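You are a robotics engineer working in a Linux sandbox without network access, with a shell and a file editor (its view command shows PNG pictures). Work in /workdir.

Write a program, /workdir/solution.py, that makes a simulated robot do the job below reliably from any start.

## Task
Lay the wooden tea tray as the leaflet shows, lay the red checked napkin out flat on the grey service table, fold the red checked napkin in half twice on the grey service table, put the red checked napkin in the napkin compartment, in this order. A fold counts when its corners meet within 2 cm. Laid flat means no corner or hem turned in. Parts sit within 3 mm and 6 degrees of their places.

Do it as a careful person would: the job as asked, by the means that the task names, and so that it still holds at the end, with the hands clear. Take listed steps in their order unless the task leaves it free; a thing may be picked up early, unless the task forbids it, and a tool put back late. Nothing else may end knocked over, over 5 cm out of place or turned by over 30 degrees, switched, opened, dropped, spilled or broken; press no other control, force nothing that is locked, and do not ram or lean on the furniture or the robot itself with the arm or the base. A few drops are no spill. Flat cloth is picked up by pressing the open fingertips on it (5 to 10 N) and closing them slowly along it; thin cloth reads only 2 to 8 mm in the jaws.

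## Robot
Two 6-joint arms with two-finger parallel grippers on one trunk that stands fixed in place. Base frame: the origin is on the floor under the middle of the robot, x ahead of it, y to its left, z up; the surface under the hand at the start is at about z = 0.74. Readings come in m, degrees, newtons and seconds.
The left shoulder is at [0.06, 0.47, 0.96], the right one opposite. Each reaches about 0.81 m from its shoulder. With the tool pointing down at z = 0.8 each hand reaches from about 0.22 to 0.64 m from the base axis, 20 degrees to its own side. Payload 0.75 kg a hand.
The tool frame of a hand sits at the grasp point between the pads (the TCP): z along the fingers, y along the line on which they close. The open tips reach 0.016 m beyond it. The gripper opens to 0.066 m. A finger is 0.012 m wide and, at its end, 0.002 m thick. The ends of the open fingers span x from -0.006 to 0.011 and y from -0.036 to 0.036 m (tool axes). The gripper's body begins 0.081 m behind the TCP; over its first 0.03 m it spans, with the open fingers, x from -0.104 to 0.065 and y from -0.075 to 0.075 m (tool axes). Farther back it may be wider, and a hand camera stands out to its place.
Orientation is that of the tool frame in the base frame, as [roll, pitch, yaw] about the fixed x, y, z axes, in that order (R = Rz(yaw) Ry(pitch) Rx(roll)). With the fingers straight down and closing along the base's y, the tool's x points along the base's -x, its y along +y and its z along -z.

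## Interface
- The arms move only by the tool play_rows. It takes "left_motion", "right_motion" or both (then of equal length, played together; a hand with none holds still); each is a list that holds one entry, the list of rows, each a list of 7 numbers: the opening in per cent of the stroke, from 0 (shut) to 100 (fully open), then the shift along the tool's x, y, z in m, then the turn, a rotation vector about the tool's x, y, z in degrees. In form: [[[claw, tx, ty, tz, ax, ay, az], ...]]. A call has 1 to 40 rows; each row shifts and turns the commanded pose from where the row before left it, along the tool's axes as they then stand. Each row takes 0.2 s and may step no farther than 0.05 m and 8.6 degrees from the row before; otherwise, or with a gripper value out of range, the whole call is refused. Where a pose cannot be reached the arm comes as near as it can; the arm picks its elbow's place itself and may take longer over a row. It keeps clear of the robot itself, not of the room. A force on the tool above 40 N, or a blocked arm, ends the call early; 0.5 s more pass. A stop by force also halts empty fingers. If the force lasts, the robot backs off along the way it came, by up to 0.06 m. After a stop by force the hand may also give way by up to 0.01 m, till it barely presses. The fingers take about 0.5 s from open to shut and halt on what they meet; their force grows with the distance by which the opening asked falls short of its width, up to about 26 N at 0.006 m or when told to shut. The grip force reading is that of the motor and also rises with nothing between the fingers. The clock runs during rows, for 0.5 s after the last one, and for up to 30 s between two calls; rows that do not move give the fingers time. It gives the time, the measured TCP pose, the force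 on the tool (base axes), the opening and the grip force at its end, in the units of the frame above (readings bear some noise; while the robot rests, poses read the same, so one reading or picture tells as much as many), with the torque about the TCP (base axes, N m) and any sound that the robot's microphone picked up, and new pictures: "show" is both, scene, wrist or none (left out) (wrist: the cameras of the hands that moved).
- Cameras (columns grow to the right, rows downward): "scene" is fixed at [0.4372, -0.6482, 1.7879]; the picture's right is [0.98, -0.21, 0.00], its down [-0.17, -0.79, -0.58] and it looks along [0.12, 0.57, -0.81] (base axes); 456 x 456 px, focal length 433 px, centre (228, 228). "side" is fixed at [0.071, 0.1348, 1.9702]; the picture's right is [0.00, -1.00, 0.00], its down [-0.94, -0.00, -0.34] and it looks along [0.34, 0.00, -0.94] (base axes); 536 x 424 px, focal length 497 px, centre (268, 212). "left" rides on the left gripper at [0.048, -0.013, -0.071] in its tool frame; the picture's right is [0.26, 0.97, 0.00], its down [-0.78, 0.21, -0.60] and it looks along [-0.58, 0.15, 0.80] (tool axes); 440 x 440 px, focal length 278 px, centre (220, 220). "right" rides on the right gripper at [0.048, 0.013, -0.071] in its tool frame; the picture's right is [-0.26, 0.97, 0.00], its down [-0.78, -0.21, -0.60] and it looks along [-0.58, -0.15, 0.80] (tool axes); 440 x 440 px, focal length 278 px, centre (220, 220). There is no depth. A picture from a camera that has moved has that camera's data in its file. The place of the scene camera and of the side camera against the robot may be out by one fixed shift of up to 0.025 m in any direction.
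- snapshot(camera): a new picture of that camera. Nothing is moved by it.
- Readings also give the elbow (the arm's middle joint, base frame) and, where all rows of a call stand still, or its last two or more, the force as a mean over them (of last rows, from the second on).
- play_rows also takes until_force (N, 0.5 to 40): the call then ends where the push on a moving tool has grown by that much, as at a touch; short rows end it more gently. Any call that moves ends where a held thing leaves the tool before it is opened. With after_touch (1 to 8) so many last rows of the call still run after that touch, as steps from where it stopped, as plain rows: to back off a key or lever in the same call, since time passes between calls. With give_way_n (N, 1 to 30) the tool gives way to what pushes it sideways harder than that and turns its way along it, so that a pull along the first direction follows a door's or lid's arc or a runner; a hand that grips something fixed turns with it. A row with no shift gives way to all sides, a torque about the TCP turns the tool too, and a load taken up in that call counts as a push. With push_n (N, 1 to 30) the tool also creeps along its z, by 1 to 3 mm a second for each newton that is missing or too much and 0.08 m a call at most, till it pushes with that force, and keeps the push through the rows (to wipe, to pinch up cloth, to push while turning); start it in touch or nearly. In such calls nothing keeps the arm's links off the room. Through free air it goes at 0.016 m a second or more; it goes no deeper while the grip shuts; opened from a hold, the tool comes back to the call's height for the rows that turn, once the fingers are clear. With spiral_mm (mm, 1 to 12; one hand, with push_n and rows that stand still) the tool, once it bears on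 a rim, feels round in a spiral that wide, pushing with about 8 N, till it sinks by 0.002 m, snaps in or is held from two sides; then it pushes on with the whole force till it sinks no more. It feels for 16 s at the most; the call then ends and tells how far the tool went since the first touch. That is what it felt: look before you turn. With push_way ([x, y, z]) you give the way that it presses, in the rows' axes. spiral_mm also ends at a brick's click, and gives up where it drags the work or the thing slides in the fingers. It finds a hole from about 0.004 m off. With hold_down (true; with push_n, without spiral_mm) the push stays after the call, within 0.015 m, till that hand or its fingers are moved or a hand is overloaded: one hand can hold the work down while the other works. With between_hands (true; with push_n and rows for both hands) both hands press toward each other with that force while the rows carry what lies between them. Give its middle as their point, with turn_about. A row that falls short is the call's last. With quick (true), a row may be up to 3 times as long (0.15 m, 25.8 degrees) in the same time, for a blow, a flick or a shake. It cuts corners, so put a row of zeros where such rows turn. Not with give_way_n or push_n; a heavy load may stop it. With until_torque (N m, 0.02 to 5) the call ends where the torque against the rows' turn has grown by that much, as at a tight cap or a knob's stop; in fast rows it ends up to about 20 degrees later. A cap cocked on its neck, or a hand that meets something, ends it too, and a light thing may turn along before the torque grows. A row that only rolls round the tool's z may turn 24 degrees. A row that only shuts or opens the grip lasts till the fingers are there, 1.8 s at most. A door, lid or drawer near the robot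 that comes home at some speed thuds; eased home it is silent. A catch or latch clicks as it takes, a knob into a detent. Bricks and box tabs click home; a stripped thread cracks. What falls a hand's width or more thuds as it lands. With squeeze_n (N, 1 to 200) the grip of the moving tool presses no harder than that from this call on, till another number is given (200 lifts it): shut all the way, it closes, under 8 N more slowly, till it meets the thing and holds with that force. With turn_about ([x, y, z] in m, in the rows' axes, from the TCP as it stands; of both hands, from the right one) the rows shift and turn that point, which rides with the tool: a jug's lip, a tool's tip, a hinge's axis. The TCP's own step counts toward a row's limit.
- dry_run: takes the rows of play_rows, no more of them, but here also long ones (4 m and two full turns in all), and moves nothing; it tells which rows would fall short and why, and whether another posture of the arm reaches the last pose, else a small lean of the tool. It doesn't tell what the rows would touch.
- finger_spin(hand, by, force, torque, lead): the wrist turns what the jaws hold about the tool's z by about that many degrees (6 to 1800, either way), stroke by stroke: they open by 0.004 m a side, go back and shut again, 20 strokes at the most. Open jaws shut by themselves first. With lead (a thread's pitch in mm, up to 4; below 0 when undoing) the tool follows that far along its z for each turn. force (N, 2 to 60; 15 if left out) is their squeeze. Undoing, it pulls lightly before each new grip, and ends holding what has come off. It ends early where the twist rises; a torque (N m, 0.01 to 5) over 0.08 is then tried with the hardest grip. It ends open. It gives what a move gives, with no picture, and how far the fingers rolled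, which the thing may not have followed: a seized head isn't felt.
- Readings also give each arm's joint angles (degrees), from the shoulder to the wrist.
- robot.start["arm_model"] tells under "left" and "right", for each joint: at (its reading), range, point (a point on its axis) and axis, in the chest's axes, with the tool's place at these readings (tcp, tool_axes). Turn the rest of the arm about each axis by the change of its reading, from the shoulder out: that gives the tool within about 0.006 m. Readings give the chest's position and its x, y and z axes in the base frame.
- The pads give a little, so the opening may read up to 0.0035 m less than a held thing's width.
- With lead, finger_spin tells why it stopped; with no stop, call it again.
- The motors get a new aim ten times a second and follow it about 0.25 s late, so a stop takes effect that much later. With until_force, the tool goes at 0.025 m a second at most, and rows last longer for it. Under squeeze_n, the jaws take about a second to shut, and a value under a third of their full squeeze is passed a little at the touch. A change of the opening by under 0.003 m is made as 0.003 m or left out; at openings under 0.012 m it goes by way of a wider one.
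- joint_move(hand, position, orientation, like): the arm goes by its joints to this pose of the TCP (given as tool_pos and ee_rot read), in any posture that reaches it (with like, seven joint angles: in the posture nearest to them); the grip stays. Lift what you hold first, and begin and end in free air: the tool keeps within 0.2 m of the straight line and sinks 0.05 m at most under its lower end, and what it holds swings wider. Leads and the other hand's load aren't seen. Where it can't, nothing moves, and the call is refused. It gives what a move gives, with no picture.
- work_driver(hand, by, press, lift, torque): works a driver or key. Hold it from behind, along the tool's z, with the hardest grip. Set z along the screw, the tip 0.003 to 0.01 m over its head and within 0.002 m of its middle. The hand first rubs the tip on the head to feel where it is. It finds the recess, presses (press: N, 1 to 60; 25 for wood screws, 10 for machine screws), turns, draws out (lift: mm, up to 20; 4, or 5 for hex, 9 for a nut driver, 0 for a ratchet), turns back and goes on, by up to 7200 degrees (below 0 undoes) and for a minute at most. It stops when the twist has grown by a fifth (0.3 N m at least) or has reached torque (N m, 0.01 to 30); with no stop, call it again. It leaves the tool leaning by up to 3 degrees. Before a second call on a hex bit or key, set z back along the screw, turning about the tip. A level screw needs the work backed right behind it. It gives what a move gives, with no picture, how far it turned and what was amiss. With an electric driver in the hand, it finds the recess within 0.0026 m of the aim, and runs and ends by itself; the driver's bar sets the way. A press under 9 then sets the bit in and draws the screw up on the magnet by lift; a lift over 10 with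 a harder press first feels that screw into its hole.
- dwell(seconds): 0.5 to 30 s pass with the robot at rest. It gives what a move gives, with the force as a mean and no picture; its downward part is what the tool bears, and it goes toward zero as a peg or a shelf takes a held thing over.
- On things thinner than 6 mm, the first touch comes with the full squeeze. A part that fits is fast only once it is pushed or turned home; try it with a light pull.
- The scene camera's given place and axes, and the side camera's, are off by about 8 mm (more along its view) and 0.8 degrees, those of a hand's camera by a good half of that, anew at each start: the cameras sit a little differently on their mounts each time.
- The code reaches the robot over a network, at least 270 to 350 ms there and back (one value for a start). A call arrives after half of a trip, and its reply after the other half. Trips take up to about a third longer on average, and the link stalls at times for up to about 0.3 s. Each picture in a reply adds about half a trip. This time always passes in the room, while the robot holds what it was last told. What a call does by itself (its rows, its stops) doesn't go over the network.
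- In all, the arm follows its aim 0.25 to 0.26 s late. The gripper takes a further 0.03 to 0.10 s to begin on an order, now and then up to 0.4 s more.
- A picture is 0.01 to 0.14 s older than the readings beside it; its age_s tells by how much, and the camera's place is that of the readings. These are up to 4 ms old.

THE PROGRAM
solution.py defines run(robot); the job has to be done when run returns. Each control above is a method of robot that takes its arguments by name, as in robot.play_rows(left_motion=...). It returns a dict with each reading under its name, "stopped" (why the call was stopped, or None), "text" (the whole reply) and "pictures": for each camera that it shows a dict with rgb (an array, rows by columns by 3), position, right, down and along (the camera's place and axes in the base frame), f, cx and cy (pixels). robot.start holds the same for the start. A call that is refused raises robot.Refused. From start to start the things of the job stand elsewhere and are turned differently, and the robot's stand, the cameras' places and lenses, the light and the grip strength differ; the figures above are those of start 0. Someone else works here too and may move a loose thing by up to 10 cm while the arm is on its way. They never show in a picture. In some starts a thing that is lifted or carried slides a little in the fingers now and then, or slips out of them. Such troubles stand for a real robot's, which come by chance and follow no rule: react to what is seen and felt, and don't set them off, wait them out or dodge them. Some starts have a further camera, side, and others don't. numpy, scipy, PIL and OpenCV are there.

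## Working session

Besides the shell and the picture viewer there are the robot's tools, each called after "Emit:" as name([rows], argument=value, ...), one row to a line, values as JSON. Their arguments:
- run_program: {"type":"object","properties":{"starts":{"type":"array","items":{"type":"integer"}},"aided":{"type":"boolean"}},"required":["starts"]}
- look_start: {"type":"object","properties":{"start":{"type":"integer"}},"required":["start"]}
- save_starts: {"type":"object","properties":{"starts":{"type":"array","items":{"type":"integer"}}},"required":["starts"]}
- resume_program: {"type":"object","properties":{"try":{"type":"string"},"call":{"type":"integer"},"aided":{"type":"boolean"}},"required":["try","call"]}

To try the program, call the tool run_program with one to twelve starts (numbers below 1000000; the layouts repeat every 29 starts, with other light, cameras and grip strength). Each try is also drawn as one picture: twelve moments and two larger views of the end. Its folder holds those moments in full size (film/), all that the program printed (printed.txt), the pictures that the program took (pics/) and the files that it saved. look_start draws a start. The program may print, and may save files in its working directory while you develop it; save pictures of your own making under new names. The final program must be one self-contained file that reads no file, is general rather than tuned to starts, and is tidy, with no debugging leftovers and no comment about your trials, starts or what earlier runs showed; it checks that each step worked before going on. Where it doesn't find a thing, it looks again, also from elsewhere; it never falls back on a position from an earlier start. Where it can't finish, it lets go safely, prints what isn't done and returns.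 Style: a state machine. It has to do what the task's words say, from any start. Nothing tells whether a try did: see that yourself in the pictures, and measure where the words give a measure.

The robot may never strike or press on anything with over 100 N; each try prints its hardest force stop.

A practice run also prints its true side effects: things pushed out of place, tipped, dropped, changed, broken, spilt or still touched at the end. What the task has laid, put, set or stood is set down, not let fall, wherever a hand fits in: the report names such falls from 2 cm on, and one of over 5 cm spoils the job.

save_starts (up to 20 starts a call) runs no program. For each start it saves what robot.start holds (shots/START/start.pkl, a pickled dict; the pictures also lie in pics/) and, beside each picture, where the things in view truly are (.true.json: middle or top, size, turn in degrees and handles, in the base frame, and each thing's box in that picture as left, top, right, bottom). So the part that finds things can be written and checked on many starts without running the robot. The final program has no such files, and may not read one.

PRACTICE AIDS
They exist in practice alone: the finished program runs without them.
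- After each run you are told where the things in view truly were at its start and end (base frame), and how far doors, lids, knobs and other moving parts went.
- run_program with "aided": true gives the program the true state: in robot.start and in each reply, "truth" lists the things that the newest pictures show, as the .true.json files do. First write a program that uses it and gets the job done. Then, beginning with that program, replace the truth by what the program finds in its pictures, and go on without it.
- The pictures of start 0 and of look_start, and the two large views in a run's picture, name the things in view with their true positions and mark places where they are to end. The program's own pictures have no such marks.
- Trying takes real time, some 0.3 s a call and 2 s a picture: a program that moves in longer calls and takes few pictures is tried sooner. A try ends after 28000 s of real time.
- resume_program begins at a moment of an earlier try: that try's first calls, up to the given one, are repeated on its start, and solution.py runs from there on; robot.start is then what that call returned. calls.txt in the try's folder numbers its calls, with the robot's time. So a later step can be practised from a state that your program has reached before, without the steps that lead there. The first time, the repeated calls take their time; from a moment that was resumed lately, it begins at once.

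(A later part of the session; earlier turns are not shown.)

```bash
cd /workdir/dev; cat src/f_napkin.py src/g_folding.py src/y_job.py
```

```text
# ---------------------------------------------------------------- seeing the napkin

NAPKIN_SIDE = 0.322


def disc(radius):
    size = 2 * int(round(radius)) + 1
    return cv2.getStructuringElement(cv2.MORPH_ELLIPSE, (size, size))


def largest_patch(mask):
    labels, count = ndimage.label(mask)
    if count == 0:
        return mask.astype(bool)
    return labels == 1 + np.argmax(np.bincount(labels.ravel())[1:])


def red_and_pale(view, plan, clear):
    """Two maps over a plan, each 1 at its threshold: the napkin's red checks, and its pale stripes and hem."""
    smooth = np.log(cv2.GaussianBlur(view.rgb.astype(np.float32), (0, 0), 0.8) + 4)
    pixels = view.project(plan.points)
    colour = np.dstack([sample(smooth[..., k], pixels) for k in range(3)])
    r, g, b = np.moveaxis(colour, 2, 0)
    rough = ((r - g) - 1.5 * np.maximum(g - b, 0) > 0.3) & clear
    gap = plan.cell * ndimage.distance_transform_edt(~(rough | ((r - b > 0.35) & clear)))
    around = (gap > 0.015) & (gap < 0.05) & clear
    table = np.median(colour[around], 0) if around.any() else np.full(3, np.median(g))
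    r, g, b = np.moveaxis(colour - table, 2, 0)
    return ((r - g) - 2 * np.maximum(g - b, 0)) / 0.35, (r + (r - g) - 2 * np.maximum(g - b - 0.1, 0)) / 0.35


class Cloth:
    """The napkin's footprint on a level plane round a point, put together from one or more pictures."""

    def __init__(self, views, near, span=0.36, z=TABLE_Z + 0.001):
        self.plan = plan = Plan(near[:2] - span, near[:2] + span, 0.0015, z)
        weight, red, pale = 1e-6, 0.0, 0.0
        for view in views:
            sight, clear = plan.points - view.camera.p, plan.laid(view, view.clear) > 0.99
            share = clear * (-sight[..., 2] / np.sum(sight ** 2, -1) ** 1.5) ** 2
            maps = np.clip(red_and_pale(view, plan, clear), -1, 2)
            weight, red, pale = weight + share, red + share * maps[0], pale + share * maps[1]
        self.seen, self.red, self.pale = weight > 1e-3, red / weight, pale / weight
        checks = cv2.morphologyEx((self.red > 1).astype(np.uint8), cv2.MORPH_OPEN, disc(1))
        core = largest_patch(cv2.morphologyEx(checks, cv2.MORPH_CLOSE, disc(7)))
        border = (ndimage.distance_transform_edt(~core) < 0.02 / plan.cell) & (self.pale > 1)
        whole = cv2.morphologyEx((core | border).astype(np.uint8), cv2.MORPH_CLOSE, disc(2))
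        self.mask = ndimage.binary_fill_holes(largest_patch(cv2.morphologyEx(whole, cv2.MORPH_OPEN, disc(2))))
        self.area = self.mask.sum() * plan.cell ** 2
        if self.area < 0.001:
            raise Trouble("the napkin is not in sight")
        contour = max(cv2.findContours(self.mask.astype(np.uint8), cv2.RETR_EXTERNAL, cv2.CHAIN_APPROX_NONE)[0], key=len)
        self.rim = plan.at(contour[:, 0, ::-1])
        self.centre = plan.points[self.mask].mean(0)
        self.yaw = wrap(cv2.minAreaRect(self.rim[:, :2].astype(np.float32))[2], 90)
        self.corners = np.array([self.corner(self.yaw + diagonal) for diagonal in (45, 135, 225, 315)])

    def corner(self, diagonal):
        """Where the two stretches of the rim meet that run up to its farthest point along a bearing."""
        tip = self.rim[np.argmax(self.rim @ heading(diagonal))]
        away = self.rim - tip
        distance, side = np.linalg.norm(away, axis=1), away @ heading(diagonal + 90)
        normals, offsets = [], []
        for sign in (1, -1):
            points = self.rim[(distance > 0.008) & (distance < 0.05) & (sign * side > 0), :2]
            if len(points) < 5:
                return tip
            normal = np.linalg.svd(points - points.mean(0), full_matrices=False)[2][1]
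            normals.append(normal)
            offsets.append(normal @ points.mean(0))
        crossing = at_height(np.linalg.lstsq(np.array(normals), np.array(offsets), rcond=None)[0], tip[2])
        return crossing if norm(crossing - tip) < 0.01 else tip

    def edge(self, start, way, breadth=0.025):
        """How far the cloth reaches from a point along a direction, and how wide a red strip runs along it there.

        The strip is the lower of two layers, showing beyond the pale hem of the upper one.
        """
        steps = np.arange(-0.08, 0.4, 0.0005)
        across = np.linspace(-breadth, breadth, 21)[:, None, None] * np.cross(UP, way)
        cells = self.plan.cells(start + steps[:, None] * way + across)[..., ::-1]
        inside = sample(self.mask.astype(np.float32), cells) > 0.5
        lines, last = np.arange(len(cells)), np.max(np.arange(len(steps)) * inside, 1)
        beyond = cells[lines, np.minimum(last + 10, len(steps) - 1)]
        lines = lines[(last > 50) & (sample(self.seen.astype(np.float32), beyond) > 0.99)]
        if len(lines) < 4:
            raise Trouble("an edge of the napkin is hidden")
        inward = np.median(sample(self.red, cells[lines[:, None], last[lines, None] - np.arange(6, 50)]), 0)
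        hem = inward < 0.6 * np.maximum.accumulate(np.maximum(inward, 1.5))
        return float(np.median(steps[last[lines]])), 0.0005 * (6 + np.argmax(np.r_[hem, True]))


# ---------------------------------------------------------------- handling the napkin

def facing(forward, lean):
    """Tool axes with the camera behind, the fingers leaning forward, and the jaws closing across that."""
    return spin(forward) @ turn([0, -lean, 0]) @ DOWN


def toe(axes):
    """The point between the finger ends that meets the table first, in the tool frame."""
    return TIP - [0.005 * np.clip(axes[2, 0] / 0.1, -1, 1), 0, 0]


def standing_on(point, axes):
    return Pose(point - axes @ toe(axes), axes)


@dataclass
class Span:
    """Both hands on one line over the table, the left one ahead along its bearing, the jaws closing across it."""
    centre: np.ndarray
    bearing: float
    length: float
    leans: tuple
    cameras_inward: tuple = (False, False)

    def outward(self, hand):
        return heading(self.bearing) * (1 if hand == "left" else -1)

    def pose(self, hand, height=0.0):
        """A hand's pose at its end of the line, rolled about the line no more than its reach demands."""
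        index, outward = HANDS.index(hand), self.outward(hand)
        lean, point = self.leans[index], at_height(self.centre + self.length / 2 * outward, TABLE_Z + height)
        upright = standing_on(point, facing(bearing(outward), -lean) if self.cameras_inward[index]
                              else facing(bearing(-outward), lean))
        for roll in sorted(range(-55, 56), key=abs):
            pose = upright.turned(turn(roll * outward), point)
            if within_reach(hand, pose):
                return pose
        return upright

    def poses(self, height=0.0):
        return {hand: self.pose(hand, height) for hand in HANDS}


def press_down(rig, goals, opening, push):
    """Sets the open fingertips on the cloth, both of a hand equally; gives the options that keep them pressed."""
    rig.settle({hand: goal.raised(0.014) for hand, goal in goals.items()}, within=0.0015, tries=2)
    paths = {}
    for hand, goal in goals.items():
        outward = unit(level(goal.p - SHOULDERS[hand]))
        braced = goal.turned(turn(0.8 * np.cross(UP, outward)), goal(TIP))
        paths[hand] = [goal.raised(0.006), braced.shifted(-0.003 * outward - 0.004 * UP)]
    rig.follow(paths, step=0.005, rest=1)
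    pressed = {"push_n": push, "push_way": unit(sum(-goal.R[2] for goal in goals.values())).tolist()}
    rig.grip(goals, opening, 3, **pressed)
    for _ in range(2):
        errors = {hand: turn_vector(goals[hand].R @ rig[hand].pose.R.T) @ unit(np.cross(goals[hand].R[:, 1], UP))
                  for hand in goals}
        if max(map(abs, errors.values())) < 0.25:
            break
        rows, claw = {}, 100 * opening / FULL_OPENING
        for hand, error in errors.items():
            axes = rig[hand].pose.R
            roll = axes.T @ unit(np.cross(axes[:, 1], UP)) * (error + 0.2 * np.sign(error)) * (abs(error) >= 0.25)
            rows[hand] = [[claw, *(TIP - turn(roll) @ TIP), *roll]] + 2 * [[claw] + 6 * [0]]
        rig.play(rows, **pressed)
    return pressed


def gather(rig, hands, pressed, pinned=None):
    """Shuts the pressed fingers slowly; with `pinned`, the finger on that side stays where it is."""
    rows = {}
    for hand in hands:
        widths = np.r_[np.linspace(rig[hand].claw, 0.0125, 9), 0.004, 0.004]
        toward = np.zeros(3) if pinned is None else rig[hand].pose.R.T @ pinned
        rows[hand] = [[100 * after / FULL_OPENING * (after > 0.01), *toward * (before - after) / 2, 0, 0, 0]
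                      for before, after in zip(widths, widths[1:])]
        rig[hand].direction[1] = -1
    rig.play(rows, **pressed)


def lay_down(rig, span, way, travel):
    """Draws the hanging napkin along the table until the hands arrive at the span, and lets go of it."""
    stations = [replace(span, centre=span.centre - share * travel * way).poses(height)
                for share, height in ((1, 0.152), (0.67, 0.125), (0.42, 0.085), (0.17, 0.035), (0, 0.012))]
    rig.follow({hand: [stations[0][hand]] for hand in HANDS}, step=0.02, rest=2)
    rig.follow({hand: [station[hand] for station in stations[1:]] for hand in HANDS}, step=0.02, rest=1)
    held = {hand: rig[hand].opening for hand in HANDS}
    rig.grip(HANDS, 0.022, 1)
    rig.follow({hand: [stations[-1][hand].shifted(ahead * way + up * UP)
                       for ahead, up in ((0.012, 0.006), (0.03, 0.025), (0.02, 0.13))] for hand in HANDS}, step=0.012)
    return held


# ---------------------------------------------------------------- the job

HOME = {"left": Pose(np.array([0.33, 0.40, 1.08]), turn([0, 15, 0]) @ DOWN),
        "right": Pose(np.array([0.30, -0.33, 1.05]), turn([0, 12, 0]) @ DOWN)}
PARKED = {"left": Pose(np.array([0.30, 0.44, 1.0]), DOWN), "right": Pose(np.array([0.27, -0.50, 1.0]), DOWN)}
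TRAY_VIEWS = {"right": [(0.28, 0, 60), (0.22, 20, 20), (0.22, 0, -25), (0.28, 0, -70)],
              "left": [(0.36, 35, -60), (0.42, 20, 0), (0.34, 35, 60), (0.30, 40, 125)]}


class Job:
    def __init__(self, robot):
        self.rig = Rig(robot)
        self.tray = None

    def survey(self):
        """Finds the tray, and with it the true places of the hand cameras and the arms' joint offsets."""
        rig, sightings, mounts = self.rig, [], {hand: [] for hand in HANDS}

        def sight(hand):
            arm = rig[hand]
            mounts[hand].append(locate_camera(rig.views[hand].picture, arm.given_mount, FULL_OPENING))
            arm.mount = max(mounts[hand], key=lambda found: found[1])[0]
            view = arm.view(rig.views[hand].picture)
            near, span = (np.array([0.45, -0.25]), 0.25) if self.tray is None else (self.tray.p, 0.08)
            fit = fit_tray(view, spot_tray(view, near, span))
            print(hand, 'tray', fit.support, fit.seen, mounts[hand][-1][1])
            if fit.support > 0.8 and fit.seen > 0.3:
                sightings.append((hand, arm.reading, view, fit))
                start = self.tray or Pose(at_height(fit.pose.p, TABLE_Z), spin(bearing(fit.pose.R[:, 0])))
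                self.tray = calibrate(rig, sightings, start)

        rig.follow({hand: [HOME[hand]] for hand in HANDS}, opening=FULL_OPENING, rest=1, show=True)
        sight("right")
        for hand, views in TRAY_VIEWS.items():
            for distance, lean, roll in views:
                pose = viewpoint(rig[hand], self.tray([0.05, 0, 0.01]), distance, lean, roll)
                if pose:
                    rig.go(hand, pose, rest=1, show=True)
                    sight(hand)
            rig.go(hand, rig[hand].pose.raised(0.04), PARKED[hand])
```

```bash
cd /workdir/dev; cat xp.py; cat ../solution.py; cat harness.py lib.py mock.py
```

```text
"""cloth experiments"""
from lib import *
import os,sys,glob,pickle
np.set_printoptions(precision=3,suppress=True)
MOCK=os.getcwd()=='/tmp/mock'
def start_no(): 
    import re; m=re.search(r'start(\d+)',os.getcwd()); return int(m.group(1)) if m else int(sys.argv[1])
def level_axes(forward,lean): return spin(forward)@turn([0,-lean,0])@DOWN
def tip_pose(point,R): return Pose(point-R@TIP,R)
def reaching(hand,point,R,about,tilt=0):
    for t in sorted(range(-55,56,1),key=lambda a:abs(a-tilt)):
        P=tip_pose(point,turn(about*t)@R)
        if within_reach(hand,P) and joints_of(hand,P)[2]>33: return P
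    print('  NO TILT',hand,point); return tip_pose(point,R)
def pair(c,beta,sep,z,leans=(0,0),flip=False,free=True):
    c=at_height(c,TABLE_Z+z); A={'left':level_axes(beta,-leans[0]) if flip else level_axes(beta+180,leans[0]),'right':level_axes(beta,leans[1])}
    P={h:c+sg*sep/2*heading(beta) for h,sg in zip(HANDS,(1,-1))}
    return {h:reaching(h,P[h],A[h],heading(beta)) if free else tip_pose(P[h],A[h]) for h in HANDS}
def lay(end,way,beta,sep,leans0,leans1,travel,top,flip=False,low=.012):
    mix=lambda x,y,a:np.array(x)*(1-a)+np.array(y)*a
    return [pair(at_height(end,0)-way*travel*(1-a),beta,sep,low+(top-low)*b,mix(leans0,leans1,a),flip) for a,b in((0,1),(.25,.8),(.55,.48),(.8,.18),(1,0))]
class X(Job):
    def __init__(s,robot):
        super().__init__(robot); s.r=robot
    def N(s): return s.r.truth['red checked napkin']
    def C(s): return np.array(s.N()['own_corners'])
    def snap(s,tag,cams=('side','scene')):
        s.r.tag=tag
        for c in cams:
            if c in s.r.start['pictures']: s.r.snapshot(camera=c)
        C=s.C(); d=lambda i,j:round(norm(C[i]-C[j])*1000)
        print(tag,C[:,:2].tolist(),'top',s.N()['top_z'],'open',s.N()['lies_open'],'d',[d(0,1),d(1,2),d(2,3),d(3,0),d(0,2),d(1,3)])
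    def roll(s,h): return np.degrees(s.rig[h].pose.R[2,1])
    def state(s,tag,hands,stop=None):
        print(' ',tag,*['%s z%.1f r%.1f w%.1f f%.0f F%.0f |'%(h[0],(s.rig[h].pose(TIP)[2]-.74)*1000,s.roll(h),s.rig[h].opening*1000,s.rig[h].squeeze,s.rig[h].force[2]) for h in hands],(stop or '')[:70])
    def pinch(s,G,width=0.05,push=6,rows=8,tag='pinch',ff=.8):
        rig=s.rig; s.r.tag=tag
        for h in G:
            if not within_reach(h,G[h]): print('  UNREACH',h,joints_of(h,G[h]))
        st=rig.follow({h:[G[h].raised(.12),G[h].raised(.03)] for h in G},opening=width,rest=1,show=True)
        if st: print('  ST',st)
        rig.settle({h:G[h].raised(.015) for h in G},within=.0015,tries=2)
        pre={h:G[h].turned(turn(ff*heading(90+bearing(G[h].p-SHOULDERS[h]))),G[h](TIP)) for h in G}
        st=rig.follow({h:[G[h].raised(.004),pre[h].raised(-.006)] for h in G},step=.007,rest=1); s.state('down',G,st)
        way=list(map(float,unit(sum(g.R.T@-UP for g in G.values()))))
        st=rig.grip(G,width,3,push_n=push,push_way=way); s.state('press',G,st)
        for k in range(2):
            if max(abs(s.roll(h)) for h in G)<.25: break
            R={}
            for h in G:
                ax=rig[h].pose.R.T@unit(np.cross(rig[h].pose.R[:,1],UP)); r=s.roll(h); v=-ax*(r+.2*np.sign(r))*(abs(r)>=.25)
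                R[h]=[[100*width/FULL_OPENING,*(TIP-turn(v)@TIP),*v]]+2*[[100*width/FULL_OPENING]+6*[0]]
            st=rig.play(R,push_n=push,push_way=way); s.state('level',G,st)
        ramp=list(np.linspace(width,.0125,rows+1)[1:])+[0,0]
        st=rig.play({h:[[100*w/FULL_OPENING]+6*[0] for w in ramp] for h in G},push_n=push,push_way=way,show=True); s.state('shut',G,st)
        for h in G: rig[h].direction[1]=-1
        s.tips={h:rig[h].pose(TIP) for h in G}
        st=rig.follow({h:[Pose(at_height(rig[h].pose.p,G[h].p[2]+.03),G[h].R)] for h in G},opening=0,step=.008,rest=1,show=True); s.state('lifted',G,st)
        return all(rig[h].opening>.0007 for h in G)
    def keys(s,K,tag,step=.02,cams=('scene',),**kw):
        s.r.tag=tag; st=s.rig.follow({h:[k[h] for k in K] for h in K[0]},step=step,show=True,**kw); s.state(tag,K[0],st); s.snap(tag,cams)
    def let_go(s,G,way,tag):
        rig=s.rig; s.r.tag=tag
        rig.grip(G,.022,1)
        rig.follow({h:[G[h].shifted(.012*way).raised(.006),G[h].shifted(.03*way).raised(.025),G[h].shifted(.02*way).raised(.13)] for h in G},step=.012)
    def hover(s,tag,c=(.38,.05)):
        s.r.tag=tag; P=pair(np.array(c),90,.36,.25,(0,0))
        s.rig.follow({h:[P[h]] for h in P},opening=FULL_OPENING,rest=1,show=True)
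        s.snap(tag)
    def calib(s):
        for f in sorted(glob.glob(f'/workdir/runs/*_start{start_no()}/log.pkl'))[::-1]:
            try: n=[e['notes'] for e in pickle.load(open(f,'rb')) if isinstance(e,dict) and 'cal' in e.get('notes',{})][-1]
            except Exception: continue
            for h in HANDS: a=s.rig[h]; a.offsets,a.shift,p,R=n['cal'][h]; a.mount=Pose(p,R)
            s.tray=Pose(*n['tray']); s.r.note(**n); return
        if MOCK: s.tray=Pose(np.array([.44,-.28,.74]))
        s.survey(); T=s.r.truth.get('wooden tea tray')
        print('tray',(s.tray.p-T['centre'])[:2]*1000,bearing(s.tray.R[:,0])); s.r.note(cal={h:(s.rig[h].offsets,s.rig[h].shift,s.rig[h].mount.p,s.rig[h].mount.R) for h in HANDS},tray=(s.tray.p,s.tray.R))
    def see(s,tag,c=(.38,.05),cams=('side','scene')):
        s.r.tag=tag; P=pair(np.array(c),90,.36,.25,(0,0))
        s.rig.follow({h:[P[h]] for h in P},opening=FULL_OPENING,rest=1,show=True)
        V=list(s.rig.views.values()); s.snap(tag,cams)
        if MOCK:
            import types; C=np.array([[.5,.2,.741],[.34,.2,.741],[.34,-.1,.741],[.5,-.1,.741]])
            return types.SimpleNamespace(corners=C,centre=C.mean(0),yaw=0,edge=lambda *a:.08)
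        return Cloth(V)
    def sweep(s,pin,way,width=.045,push=3,tilt=3,tag='sweep'):
        """inner finger pins at pin; the outer one lies along way"""
        rig=s.rig; s.r.tag=tag; h='right'; b=bearing(way)+90
        R=turn(heading(b)*tilt)@level_axes(b,5); G=tip_pose(at_height(pin+way*width/2,TABLE_Z),R)
        rig.go(h,G.raised(.12),G.raised(.04),opening=width,rest=1,show=True); rig.settle({h:G.raised(.03)},within=.0015,tries=2)
        st=rig.go(h,G.raised(.008),G.raised(-.003),step=.007,rest=1,show=True); s.state('down',[h],st)
        down=list(map(float,R.T@-UP)); st=rig.grip([h],width,3,push_n=push,push_way=down); s.state('press',[h],st)
        ramp=np.r_[np.linspace(width,.0125,9),0.004,0.004]; d=R.T@-way
        rows=[[100*(w if w>.005 else 0)/FULL_OPENING,*(d*(a-w)/2),0,0,0] for a,w in zip(ramp,ramp[1:])]
        st=rig.play({h:rows},push_n=push,push_way=down,show=True); s.state('shut',[h],st); rig[h].direction[1]=-1
        s.held=rig[h].pose(TIP)
        st=rig.go(h,Pose(at_height(rig[h].pose.p,G.p[2]+.025),level_axes(b,5)),opening=0,step=.008,rest=1,show=True); s.state('lifted',[h],st)
        return rig[h].opening>.0007
import sys; sys.path.insert(0,'/workdir/dev')
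from harness import wrap as hwrap
from xp import *
def ends(c):
    C=c.corners[np.argsort(c.corners@heading(c.yaw+90))]; return C[2:].mean(0),C[:2].mean(0)
def main(robot):
    s=X(robot); s.calib(); rig=s.rig; k=start_no()
    d,cre,width,pin={8:(8,8,.045,22),9:(8,14,.055,30),15:(8,8,.055,16),17:(13,8,.045,22),21:(13,14,.055,30),25:(13,8,.055,16),37:(13,14,.045,22),38:(19,8,.045,30),44:(19,14,.055,22),46:(19,8,.055,16),50:(30,14,.055,22),54:(30,8,.045,30)}[k]
    print('d,crease,width,pin',d,cre,width,pin)
    cl=s.see('start',(.42,.05),()); ML,MR=ends(cl); b0=bearing(ML-MR); m=(ML+MR)/2; u=heading(b0)
    A=m+u*(cl.edge(m,u)-.02); B=m-u*(cl.edge(m,-u)-.02); c0=(A+B)/2; sep=norm(A-B)
    ok=s.pinch(pair(c0,b0,sep,0,(8,8),free=False),.045,6)
    if not ok: print('no pinch'); return
    sep=norm(s.tips['left']-s.tips['right'])
    end=np.array([max(.44,s.tray.p[0]-.208+.195),.095]); way=heading(6); K=lay(end,way,96,sep,(10,20),(10,20),.23,.16)
    s.keys([pair(c0,b0,sep,.16,(12,18)),K[0]],'F1 hang',rest=1,cams=())
    s.keys(K[1:],'F1 low',rest=1,cams=()); s.let_go(K[-1],way,'F1 done'); cl=s.see('F1 done',(.40,.06))
    C=cl.corners[np.argsort(cl.corners@heading(cl.yaw))]; M0,M1=C[:2].mean(0),C[2:].mean(0); A,B=ends(cl); b2=bearing(A-B)-90; u=heading(b2); m=(M0+M1)/2
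    print('F2 axis',b2,bearing(M1-M0),'near edge',cl.edge(m,-u)-norm(M0-m),'far',cl.edge(m,u)-norm(M1-m))
    near=m-u*(cl.edge(m,-u)-(d+4)/1000); far=m+u*(cl.edge(m,u)-cre/1000); sep=norm(far-near); c=(far+near)/2
    L=next(((a,41-a) for a in(8,6,4,2) if within_reach('left',pair(c,b2,sep,0,(a,0),True,False)['left'])),(0,41)); print('leans',L)
    ok=s.pinch(pair(c,b2,sep,0,L,True,False),width,6,tag='pinch2'); s.snap('pinched2',('scene',))
    if not ok: print('no pinch2'); return
    sep=norm(s.tips['left']-s.tips['right']); way=heading(-90); box=s.tray(COMPARTMENT)
    K=lay(np.array([box[0]+.01,-.05]),way,0,sep,L,L,.22,.16,True)
    s.keys([pair(c,b2,sep,.16,L,True),K[0]],'F2 hang',rest=1)
    s.keys(K[1:],'F2 low',rest=1); s.let_go(K[-1],way,'F2 done'); cl=s.see('F2 done',(box[0]+.02,.02))
    rig.go('left',PARKED['left'])
    way=heading(cl.yaw-90); P=cl.centre+way*(cl.edge(cl.centre,way,.015)-pin/1000)
    ok=s.sweep(P,way); s.snap('pinched3',('scene',))
    if not ok: print('no pinch3'); return
    def one(p,z,b=0): return {'right':tip_pose(at_height(p,TABLE_Z+z),level_axes(b,5))}
    c=box; Y=np.array([0,1,0])
    s.keys([one(c+.16*Y,.05),one(c+.07*Y,.05)],'C hang')
    K=[one(c-.02*Y,.035),one(c-(.088-pin/1000)*Y,.016)]; s.keys(K,'C low',rest=1)
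    rig.grip(['right'],.025,2); rig.go('right',K[-1]['right'].shifted(-.008*Y).raised(.03),K[-1]['right'].raised(.12),step=.012)
    s.r.tag='C done'; rig.go('right',viewpoint(rig['right'],c,.28,0,0),opening=FULL_OPENING,rest=1,show=True); rig.go('right',PARKED['right']); s.snap('C done')
    print('done')
run=hwrap(main)
"""Development only: records every reply of the robot."""
import pickle, time, sys, traceback, numpy as np, cv2
class Rec:
    def __init__(s,robot):
        s._r=robot; s.truth={}; s.fresh={}; s.start=robot.start; s.Refused=robot.Refused; s.log=[]; s.tag='start'; s.n=0; s.last=robot.start
        s._add('start',{},robot.start,0)
    def _add(s,name,kw,r,dt):
        e={k:v for k,v in r.items() if k!='pictures'}
        e['pictures']={c:dict({k:v for k,v in p.items() if k!='rgb'},png=cv2.imencode('.png',p['rgb'],[cv2.IMWRITE_PNG_COMPRESSION,1])[1]) for c,p in r.get('pictures',{}).items()}
        e.update(call=name,kw=kw,tag=s.tag,real=dt,n=s.n)
        if name=='snapshot':
            for k,v in s.last.items():
                if k not in e: e[k]=v
        else: s.last={k:v for k,v in r.items() if k not in('pictures','truth')}
        if 'truth' in r: s.truth={**s.truth,**{t['name']:t for t in r['truth']}}; s.fresh={t['name']:t for t in r['truth']}
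        s.log.append(e)
    def note(s,**kw): s.log[-1].setdefault('notes',{}).update(kw)
    def __getattr__(s,name):
        f=getattr(s._r,name)
        def g(**kw):
            t=time.time(); r=f(**kw); s.n+=1; s._add(name,kw,r,time.time()-t); return r
        return g
    def save(s): pickle.dump(s.log,open('log.pkl','wb'))
def wrap(fn):
    def run(robot):
        r=Rec(robot); out=sys.stdout; f=open('out.txt','w'); sys.stdout=f; t=time.time()
        try: fn(r)
        except Exception: traceback.print_exc(file=f); traceback.print_exc(file=out)
        finally:
            sys.stdout=out; f.close(); r.save()
            L=open('out.txt').read().strip().split('\n'); print(L[-1][:200],'| real %.0f'%(time.time()-t))
    return run
import glob as _g
for _f in sorted(_g.glob('/workdir/dev/src/*.py')): exec(compile(open(_f).read(),_f,'exec'))
"""Smoke test: perfect arms, start pictures only."""
import sys, runpy, os, copy
from common import *
from scipy.spatial.transform import Rotation as Rot
class Refused(Exception): pass
class Mock:
    Refused=Refused
    def __init__(s,k):
        s.start=load(k); s.start['truth']=list(truth(k).values()); s.s=dict(s.start); s.n=0
        s.cam={h:None for h in('left','right')}
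    def reply(s,cams):
        r={k:v for k,v in s.s.items() if k!='arm_model'}; r['pictures']={c:s.start['pictures'][c] for c in cams}; r['text']='time'; s.n+=1
        assert s.n<3000
        return r
    def play_rows(s,left_motion=None,right_motion=None,show='none',**kw):
        import json; json.dumps([left_motion,right_motion,kw]); moved=[]
        if left_motion and right_motion: assert len(left_motion[0])==len(right_motion[0])
        for h,m in(('left',left_motion),('right',right_motion)):
            if not m: continue
            moved.append(h); assert 1<=len(m[0])<=40,len(m[0])
            p=np.array(s.s[h+'_tool_pos']); R=Rot.from_euler('xyz',s.s[h+'_ee_rot'],degrees=True)
            for r in m[0]:
                assert 0<=r[0]<=100 and np.linalg.norm(r[1:4])<=0.05 and np.linalg.norm(r[4:])<=8.6,r
                p=p+R.apply(r[1:4]); R=R*Rot.from_rotvec(r[4:],degrees=True)
            s.s[h+'_tool_pos']=list(p); s.s[h+'_ee_rot']=list(R.as_euler('xyz',degrees=True)); s.s[h+'_grip_width']=max(r[0]*0.00066,0.002)
        s.s['time']+=0.2*len(m[0] if m else left_motion[0])+0.8
        return s.reply({'none':[],'wrist':moved,'both':moved+['scene'],'scene':['scene']}[show])
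    def snapshot(s,camera): return s.reply([camera])
    def dwell(s,seconds): return s.reply([])
    def joint_move(s,hand,position,orientation,like=None):
        s.s[hand+'_tool_pos']=list(position); s.s[hand+'_ee_rot']=list(orientation); return s.reply([])
os.makedirs('/tmp/mock',exist_ok=True); os.chdir('/tmp/mock')
m=Mock(int(sys.argv[1]) if len(sys.argv)>1 else 0); runpy.run_path('/workdir/solution.py')['run'](m); print('calls',m.n,'time',m.s['time'])
```

```bash
cd /workdir/dev; cat src/b_edges.py src/c_fingers.py src/e_tray.py
```

```text
# ---------------------------------------------------------------- pictures and edge models

LIGHT, GREEN, WARM = 0, 1, 2


class View:
    """A picture with the pose of its camera (x right, y down, z along the view)."""

    def __init__(self, picture, camera=None):
        axes = np.stack([picture[k] for k in ("right", "down", "along")], 1)
        self.camera = camera or Pose(np.array(picture["position"], float), axes)
        self.picture, self.rgb = picture, picture["rgb"]
        self.f = picture["f"]
        self.centre = np.array([picture["cx"], picture["cy"]]) - 0.5
        self.clear = np.ones(self.rgb.shape[:2], np.float32)
        r, g, b = np.moveaxis(cv2.GaussianBlur(self.rgb.astype(np.float32), (0, 0), 0.7), 2, 0)
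        total = r + g + b
        scale = max(float(np.percentile(total, 70)), 60.0)
        self.channels = [total / scale, 3 * (g - r) / scale, 3 * (r - b) / scale]

    def project(self, points):
        local = (np.asarray(points) - self.camera.p) @ self.camera.R
        return self.centre + self.f * local[..., :2] / np.maximum(local[..., 2:], 1e-3)

    def on_plane(self, pixels, z):
        flat = (np.asarray(pixels, float) - self.centre) / self.f
        rays = np.concatenate([flat, np.ones_like(flat[..., :1])], -1) @ self.camera.R.T
        return self.camera.p + rays * (z - self.camera.p[2]) / np.minimum(rays[..., 2:], -1e-3)

    def sees(self, points):
        return sample(self.clear, self.project(points)) > 0.99


def sample(image, pixels, outside=0.0):
    """Bilinear values of an image at an array of pixel positions."""
    where = [pixels[..., 1], pixels[..., 0]]
    return ndimage.map_coordinates(image, where, order=1, cval=outside)


@dataclass
class Outline:
    """Points on a thing's edges; a channel rises (sign 1), falls (-1) or does either (0) along `across`."""
    points: np.ndarray
    along: np.ndarray
    across: np.ndarray
    sign: np.ndarray
    channel: np.ndarray

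    def __add__(self, other):
        return Outline(*(np.concatenate(pair) for pair in zip(vars(self).values(), vars(other).values())))

    def __getitem__(self, chosen):
        return Outline(*(values[chosen] for values in vars(self).values()))


def ring(radius, z, sign, channel=LIGHT, centre=(0.0, 0.0), count=60):
    angles = np.arange(count) * 360.0 / count
    return Outline(at_height(centre, z) + radius * heading(angles), heading(angles + 90), heading(angles),
                   np.full(count, sign), np.full(count, channel))


def segment(start, end, across, sign, channel=LIGHT, count=20):
    start, end = np.array(start, float), np.array(end, float)
    points = start + (np.arange(count)[:, None] + 0.5) / count * (end - start)
    return Outline(points, np.tile(unit(end - start), (count, 1)), np.tile(np.array(across, float), (count, 1)),
                   np.full(count, sign), np.full(count, channel))


def edge_profiles(view, outline, pose, reach):
    """How strongly the picture changes at half-pixel steps across each projected outline point."""
    pixels = view.project(pose(outline.points))
    tangent = unit(view.project(pose(outline.points + 1e-4 * outline.along)) - pixels)
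    normal = tangent[:, ::-1] * [1, -1]
    outward = view.project(pose(outline.points + 1e-4 * outline.across)) - pixels
    normal *= np.where(np.sum(normal * outward, 1) < 0, -1, 1)[:, None]
    steps = np.arange(-reach - 1.5, reach + 1.51, 0.5)
    grid = pixels[:, None] + steps[:, None] * normal[:, None]
    values = np.zeros(grid.shape[:2])
    for channel in np.unique(outline.channel):
        rows = outline.channel == channel
        for side in (-1, 0, 1):
            values[rows] += sample(view.channels[channel], grid[rows] + side * tangent[rows, None]) / 3
    slope = values[:, 4:] - values[:, :-4]
    slope = np.where(outline.sign[:, None] == 0, np.abs(slope), slope * outline.sign[:, None])
    clear = ndimage.minimum_filter1d(sample(view.clear, grid), 7, axis=1)[:, 2:-2] > 0.99
    return pixels, normal, steps[2:-2], slope * clear, clear[:, clear.shape[1] // 2]


def nearest_edges(view, outline, pose, reach):
    """For each outline point: the edge found near it, its normal, its strength, and whether it is in view."""
    pixels, normal, steps, slope, visible = edge_profiles(view, outline, pose, reach)
    inner = slope[:, 1:-1]
    peaks = (inner >= slope[:, :-2]) & (inner > slope[:, 2:])
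    appeal = peaks * np.sqrt(np.maximum(inner, 0)) * np.exp(-0.5 * (steps[1:-1] / (0.7 * reach)) ** 2)
    rows, best = np.arange(len(pixels)), np.argmax(appeal, 1) + 1
    before, peak, after = (slope[rows, best + k] for k in (-1, 0, 1))
    offset = steps[best] + 0.25 * np.clip((before - after) / np.minimum(before - 2 * peak + after, -1e-9), -1, 1)
    strength = np.where(appeal.max(1) > 0, peak, 0.0)
    return pixels + offset[:, None] * normal, normal, strength, visible


@dataclass
class Fit:
    """A fitted pose, the shares of the outline that were confirmed and in view, and the confirming edges."""
    pose: Pose
    support: float
    seen: float
    points: np.ndarray
    edges: np.ndarray
    normal: np.ndarray


def fit_outline(view, shape, start, spread, reaches, prior=None):
    """Moves and turns a model until its outline lies on the picture's edges.

    shape(pose) gives the outline; spread holds the prior's widths (three shifts, three turns).
    """
    prior, pose = prior or start, start
    spread = np.maximum(np.array(spread, float), 1e-7)
    probe = np.array([1e-4] * 3 + [0.05] * 3)

    def varied(base, change):
        return Pose(base.p + change[:3], turn(change[3:]) @ base.R)

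    for reach in reaches:
        outline = shape(pose)
        edges, normal, strength, visible = nearest_edges(view, outline, pose, reach)
        trust = np.clip(strength / 0.08, 0, 1) ** 2

        def misses(candidate):
            return np.sum((view.project(candidate(outline.points)) - edges) * normal, 1)

        now = misses(pose)
        slopes = np.stack([(misses(varied(pose, d)) - now) / d.sum() for d in np.diag(probe)], 1) * spread
        drift = np.r_[pose.p - prior.p, turn_vector(pose.R @ prior.R.T)] / spread
        change = np.zeros(6)
        for width in np.geomspace(reach, max(0.15 * reach, 0.45), 5):
            weight = trust / (1 + ((now + slopes @ change) / width) ** 2) ** 2
            normal_matrix = (slopes.T * weight) @ slopes + np.eye(6)
            change = -np.linalg.solve(normal_matrix, (slopes.T * weight) @ now + drift)
        pose = varied(pose, change * spread)
    hits = (np.abs(misses(pose)) < 0.9) & (strength > 0.035) & visible
    return Fit(pose, hits.sum() / max(visible.sum(), 1), visible.mean(), outline.points[hits], edges[hits], normal[hits])


# ---------------------------------------------------------------- the hand as its camera sees it

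FULL_OPENING = 0.066
TIP = np.array([0.003, 0.0, 0.015])     # middle between the finger ends, in the tool frame


def finger_outline(opening):
    """The straight silhouette edges near both finger ends, in the tool frame."""
    parts = []
    for side in (1, -1):
        def at(x, y, z):
            return x, side * (opening / 2 + y), z
        parts += [segment(at(0.0085, 0.0025, 0.014), at(0.0146, 0.0155, -0.016), (1, 0, 0), 1, count=20),
                  segment(at(-0.00185, 0.0001, 0.014), at(-0.01615, 0.004, -0.026), (0, -side, 0), 1, count=24),
                  segment(at(0.007, 0.0, 0.0151), at(-0.001, 0.0, 0.01495), (0, -side, 0), 1, count=8)]
    return sum(parts[1:], parts[0])


def hide_fingers(view, tool, opening):
    """Marks the parts of a hand camera's picture that the fingers cover."""
    mask = np.zeros(view.clear.shape, np.uint8)
    tip = [(0.0083, 0.0, 0.015), (0.0083, 0.0022, 0.015), (-0.0016, 0.0, 0.015), (-0.0016, 0.0022, 0.015)]
    shank = [(0.0185, 0.024, -0.035), (0.0185, 0.0, -0.035), (-0.025, 0.0065, -0.051), (-0.025, 0.03, -0.051)]
    root = [(0.0185, 0.0, -0.029), (0.0185, 0.06, -0.029), (0.02, 0.0, -0.06), (-0.03, 0.008, -0.075),
            (-0.03, 0.06, -0.075), (0.02, 0.06, -0.06)]
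    for side in (1, -1):
        for corners in (tip + shank, root):
            points = (np.array(corners) + [0, opening / 2, 0]) * [1, side, 1]
            hull = cv2.convexHull(np.round(view.project(tool(points))).astype(np.int32))
            cv2.fillConvexPoly(mask, hull, 1)
    view.clear = 1 - cv2.dilate(mask, np.ones((5, 5), np.uint8)).astype(np.float32)


def locate_camera(picture, given_mount, opening):
    """The true place of a hand camera in the tool frame, from where it sees the fingers."""
    view, outline, still = View(picture, given_mount), finger_outline(opening), Pose(np.zeros(3))
    smooth = cv2.GaussianBlur(view.channels[LIGHT], (0, 0), 1.5)
    normal = edge_profiles(view, outline, still, 1)[1]
    shifts = np.stack(np.meshgrid(*[np.arange(-0.012, 0.0121, 0.001)] * 3), -1).reshape(-1, 1, 3)
    pixels = view.project(outline.points + shifts)
    rise = np.clip(sample(smooth, pixels + normal) - sample(smooth, pixels - normal), -0.1, 0.1).sum(1)
    fit = fit_outline(view, lambda _: outline, Pose(shifts[np.argmax(rise), 0]),
                      [0.004] * 3 + [0.4] * 3, (6, 4, 2, 2), still)
    return fit.pose.inverse() @ given_mount, fit.support


# ---------------------------------------------------------------- the tray, and calibration on it

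TRAY_HALF, TRAY_HEIGHT, TRAY_FLOOR, MAT_TOP = (0.176, 0.123), 0.026, 0.006, 0.008
LARGE_MAT, SMALL_MAT = np.array([0.103, -0.036, MAT_TOP]), np.array([0.103, 0.074, MAT_TOP])
MAT_RADII = (0.046, 0.031)
COMPARTMENT, COMPARTMENT_HALF = np.array([-0.069, 0.0, TRAY_FLOOR]), (0.1, 0.116)


class Plan:
    """A grid on a level plane onto which pictures are laid flat; rows run along x, columns along y."""

    def __init__(self, low, high, cell, z=TABLE_Z):
        self.low, self.cell = at_height(low, z), cell
        counts = np.round((np.array(high[:2]) - low[:2]) / cell).astype(int)
        self.points = self.at(np.moveaxis(np.indices(counts), 0, -1))

    def at(self, cells):
        cells = np.asarray(cells, float)
        return self.low + self.cell * np.concatenate([cells, 0 * cells[..., :1]], -1)

    def cells(self, points):
        return (np.asarray(points) - self.low)[..., :2] / self.cell

    def laid(self, view, image):
        return sample(image, view.project(self.points)).astype(np.float32)


def tray_outline(pose, view):
    eye = pose.inverse()(view.camera.p)
    outline = (ring(MAT_RADII[0], MAT_TOP, -1, GREEN, LARGE_MAT) + ring(MAT_RADII[1], MAT_TOP, -1, GREEN, SMALL_MAT, 40))
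    for axis in (0, 1):
        for side in (1, -1):
            out, half_side = side * np.eye(3)[axis], TRAY_HALF[1 - axis] * np.eye(3)[1 - axis]
            middle = out * TRAY_HALF[axis] + UP * (0.0 if eye @ out > TRAY_HALF[axis] else TRAY_HEIGHT)
            outline += segment(middle - half_side, middle + half_side, out, -1, WARM, 30)
    return outline


def spot_tray(view, near, span):
    """The tray's rough pose in one picture: two green discs on a wooden oblong."""
    plan = Plan(near[:2] - span - 0.22, near[:2] + span + 0.22, 0.005, TABLE_Z + MAT_TOP)
    green = plan.laid(view, np.clip(view.channels[GREEN] / 0.3, -1, 1) * view.clear)
    local = Plan(np.array([-0.22, -0.22]), np.array([0.225, 0.225]), plan.cell).points * [1, 1, 0]
    best = (-np.inf, None)
    for yaw in range(-180, 180, 5):
        points = local @ spin(yaw)
        on_mat = sum(np.linalg.norm((points - mat)[..., :2], axis=-1) < radius
                     for mat, radius in zip((LARGE_MAT, SMALL_MAT), MAT_RADII))
        beyond = np.max(np.abs(points[..., :2]) - TRAY_HALF, -1)
        pattern = 5.0 * on_mat - 1.0 * (beyond < 0) + 1.0 * (np.abs(beyond - 0.0125) < 0.0125)
        match = cv2.matchTemplate(green, pattern.astype(np.float32), cv2.TM_CCORR)
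        cell = np.unravel_index(np.argmax(match), match.shape)
        if match[cell] > best[0]:
            best = match[cell], Pose(at_height(plan.at(cell) + 0.22, TABLE_Z), spin(yaw))
    return best[1]


def fit_tray(view, start, reaches=(16, 12, 8, 6, 4, 3, 2)):
    return fit_outline(view, lambda pose: tray_outline(pose, view), start, [0.015] * 3 + [4] * 3, reaches)


def calibrate(rig, sightings, tray):
    """Finds the joint offsets of the arms, and the tray's pose, that explain all sightings of the tray."""
    usual = [[0.3, 0.1, 0.8], [0.5, 0.15, 0.8], [0.3, 0.45, 0.8], [0.5, 0.4, 0.8]]
    spread = np.array([1.0, 1.0, 1.0, 3.0, 2.0, 2.0, 0.006, 0.006, 0.006])

    def applied(x):
        for hand, values in zip(HANDS, x[3:].reshape(2, 9) * spread):
            rig[hand].offsets, rig[hand].shift = values[:6], values[6:]
        return Pose(tray.p + [0.01 * x[0], 0.01 * x[1], 0], spin(x[2]) @ tray.R)

    def misses(x):
        pose, found = applied(x), [0.1 * x[:3], x[3:]]
        for hand, reading, view, fit in sightings:
            view.camera = rig[hand].corrected(reading) @ rig[hand].mount
            miss = np.sum((view.project(pose(fit.points)) - fit.edges) * fit.normal, 1)
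            found.append(miss * 10 / np.sqrt(len(miss)))
        for hand, side in zip(HANDS, (1, -1)):
            for point in np.array(usual) * [1, side, 1]:
                found.append((rig[hand].corrected(Pose(point, DOWN)).p - point) / 0.006)
        return np.concatenate(found)

    start = np.concatenate([np.zeros(3)] + [np.r_[rig[hand].offsets, rig[hand].shift] / spread for hand in HANDS])
    return applied(least_squares(misses, start, max_nfev=8).x)


def viewpoint(arm, target, distance, lean, roll, lowest=TABLE_Z + 0.15):
    """A tool pose that puts a point just above the middle of the hand's picture, leaning no more than it has to."""
    ray = arm.mount.R @ unit(np.array([0.0, -0.2, 1.0]))
    for tried in range(lean, 70, 3):
        axes = hand_axes(arm.hand, target, tried, roll)
        pose = Pose(target - axes @ (arm.mount.p + distance * ray), axes)
        pose = pose.raised(max(lowest - pose.p[2], 0.0))
        if within_reach(arm.hand, pose):
            return pose
    return None
```

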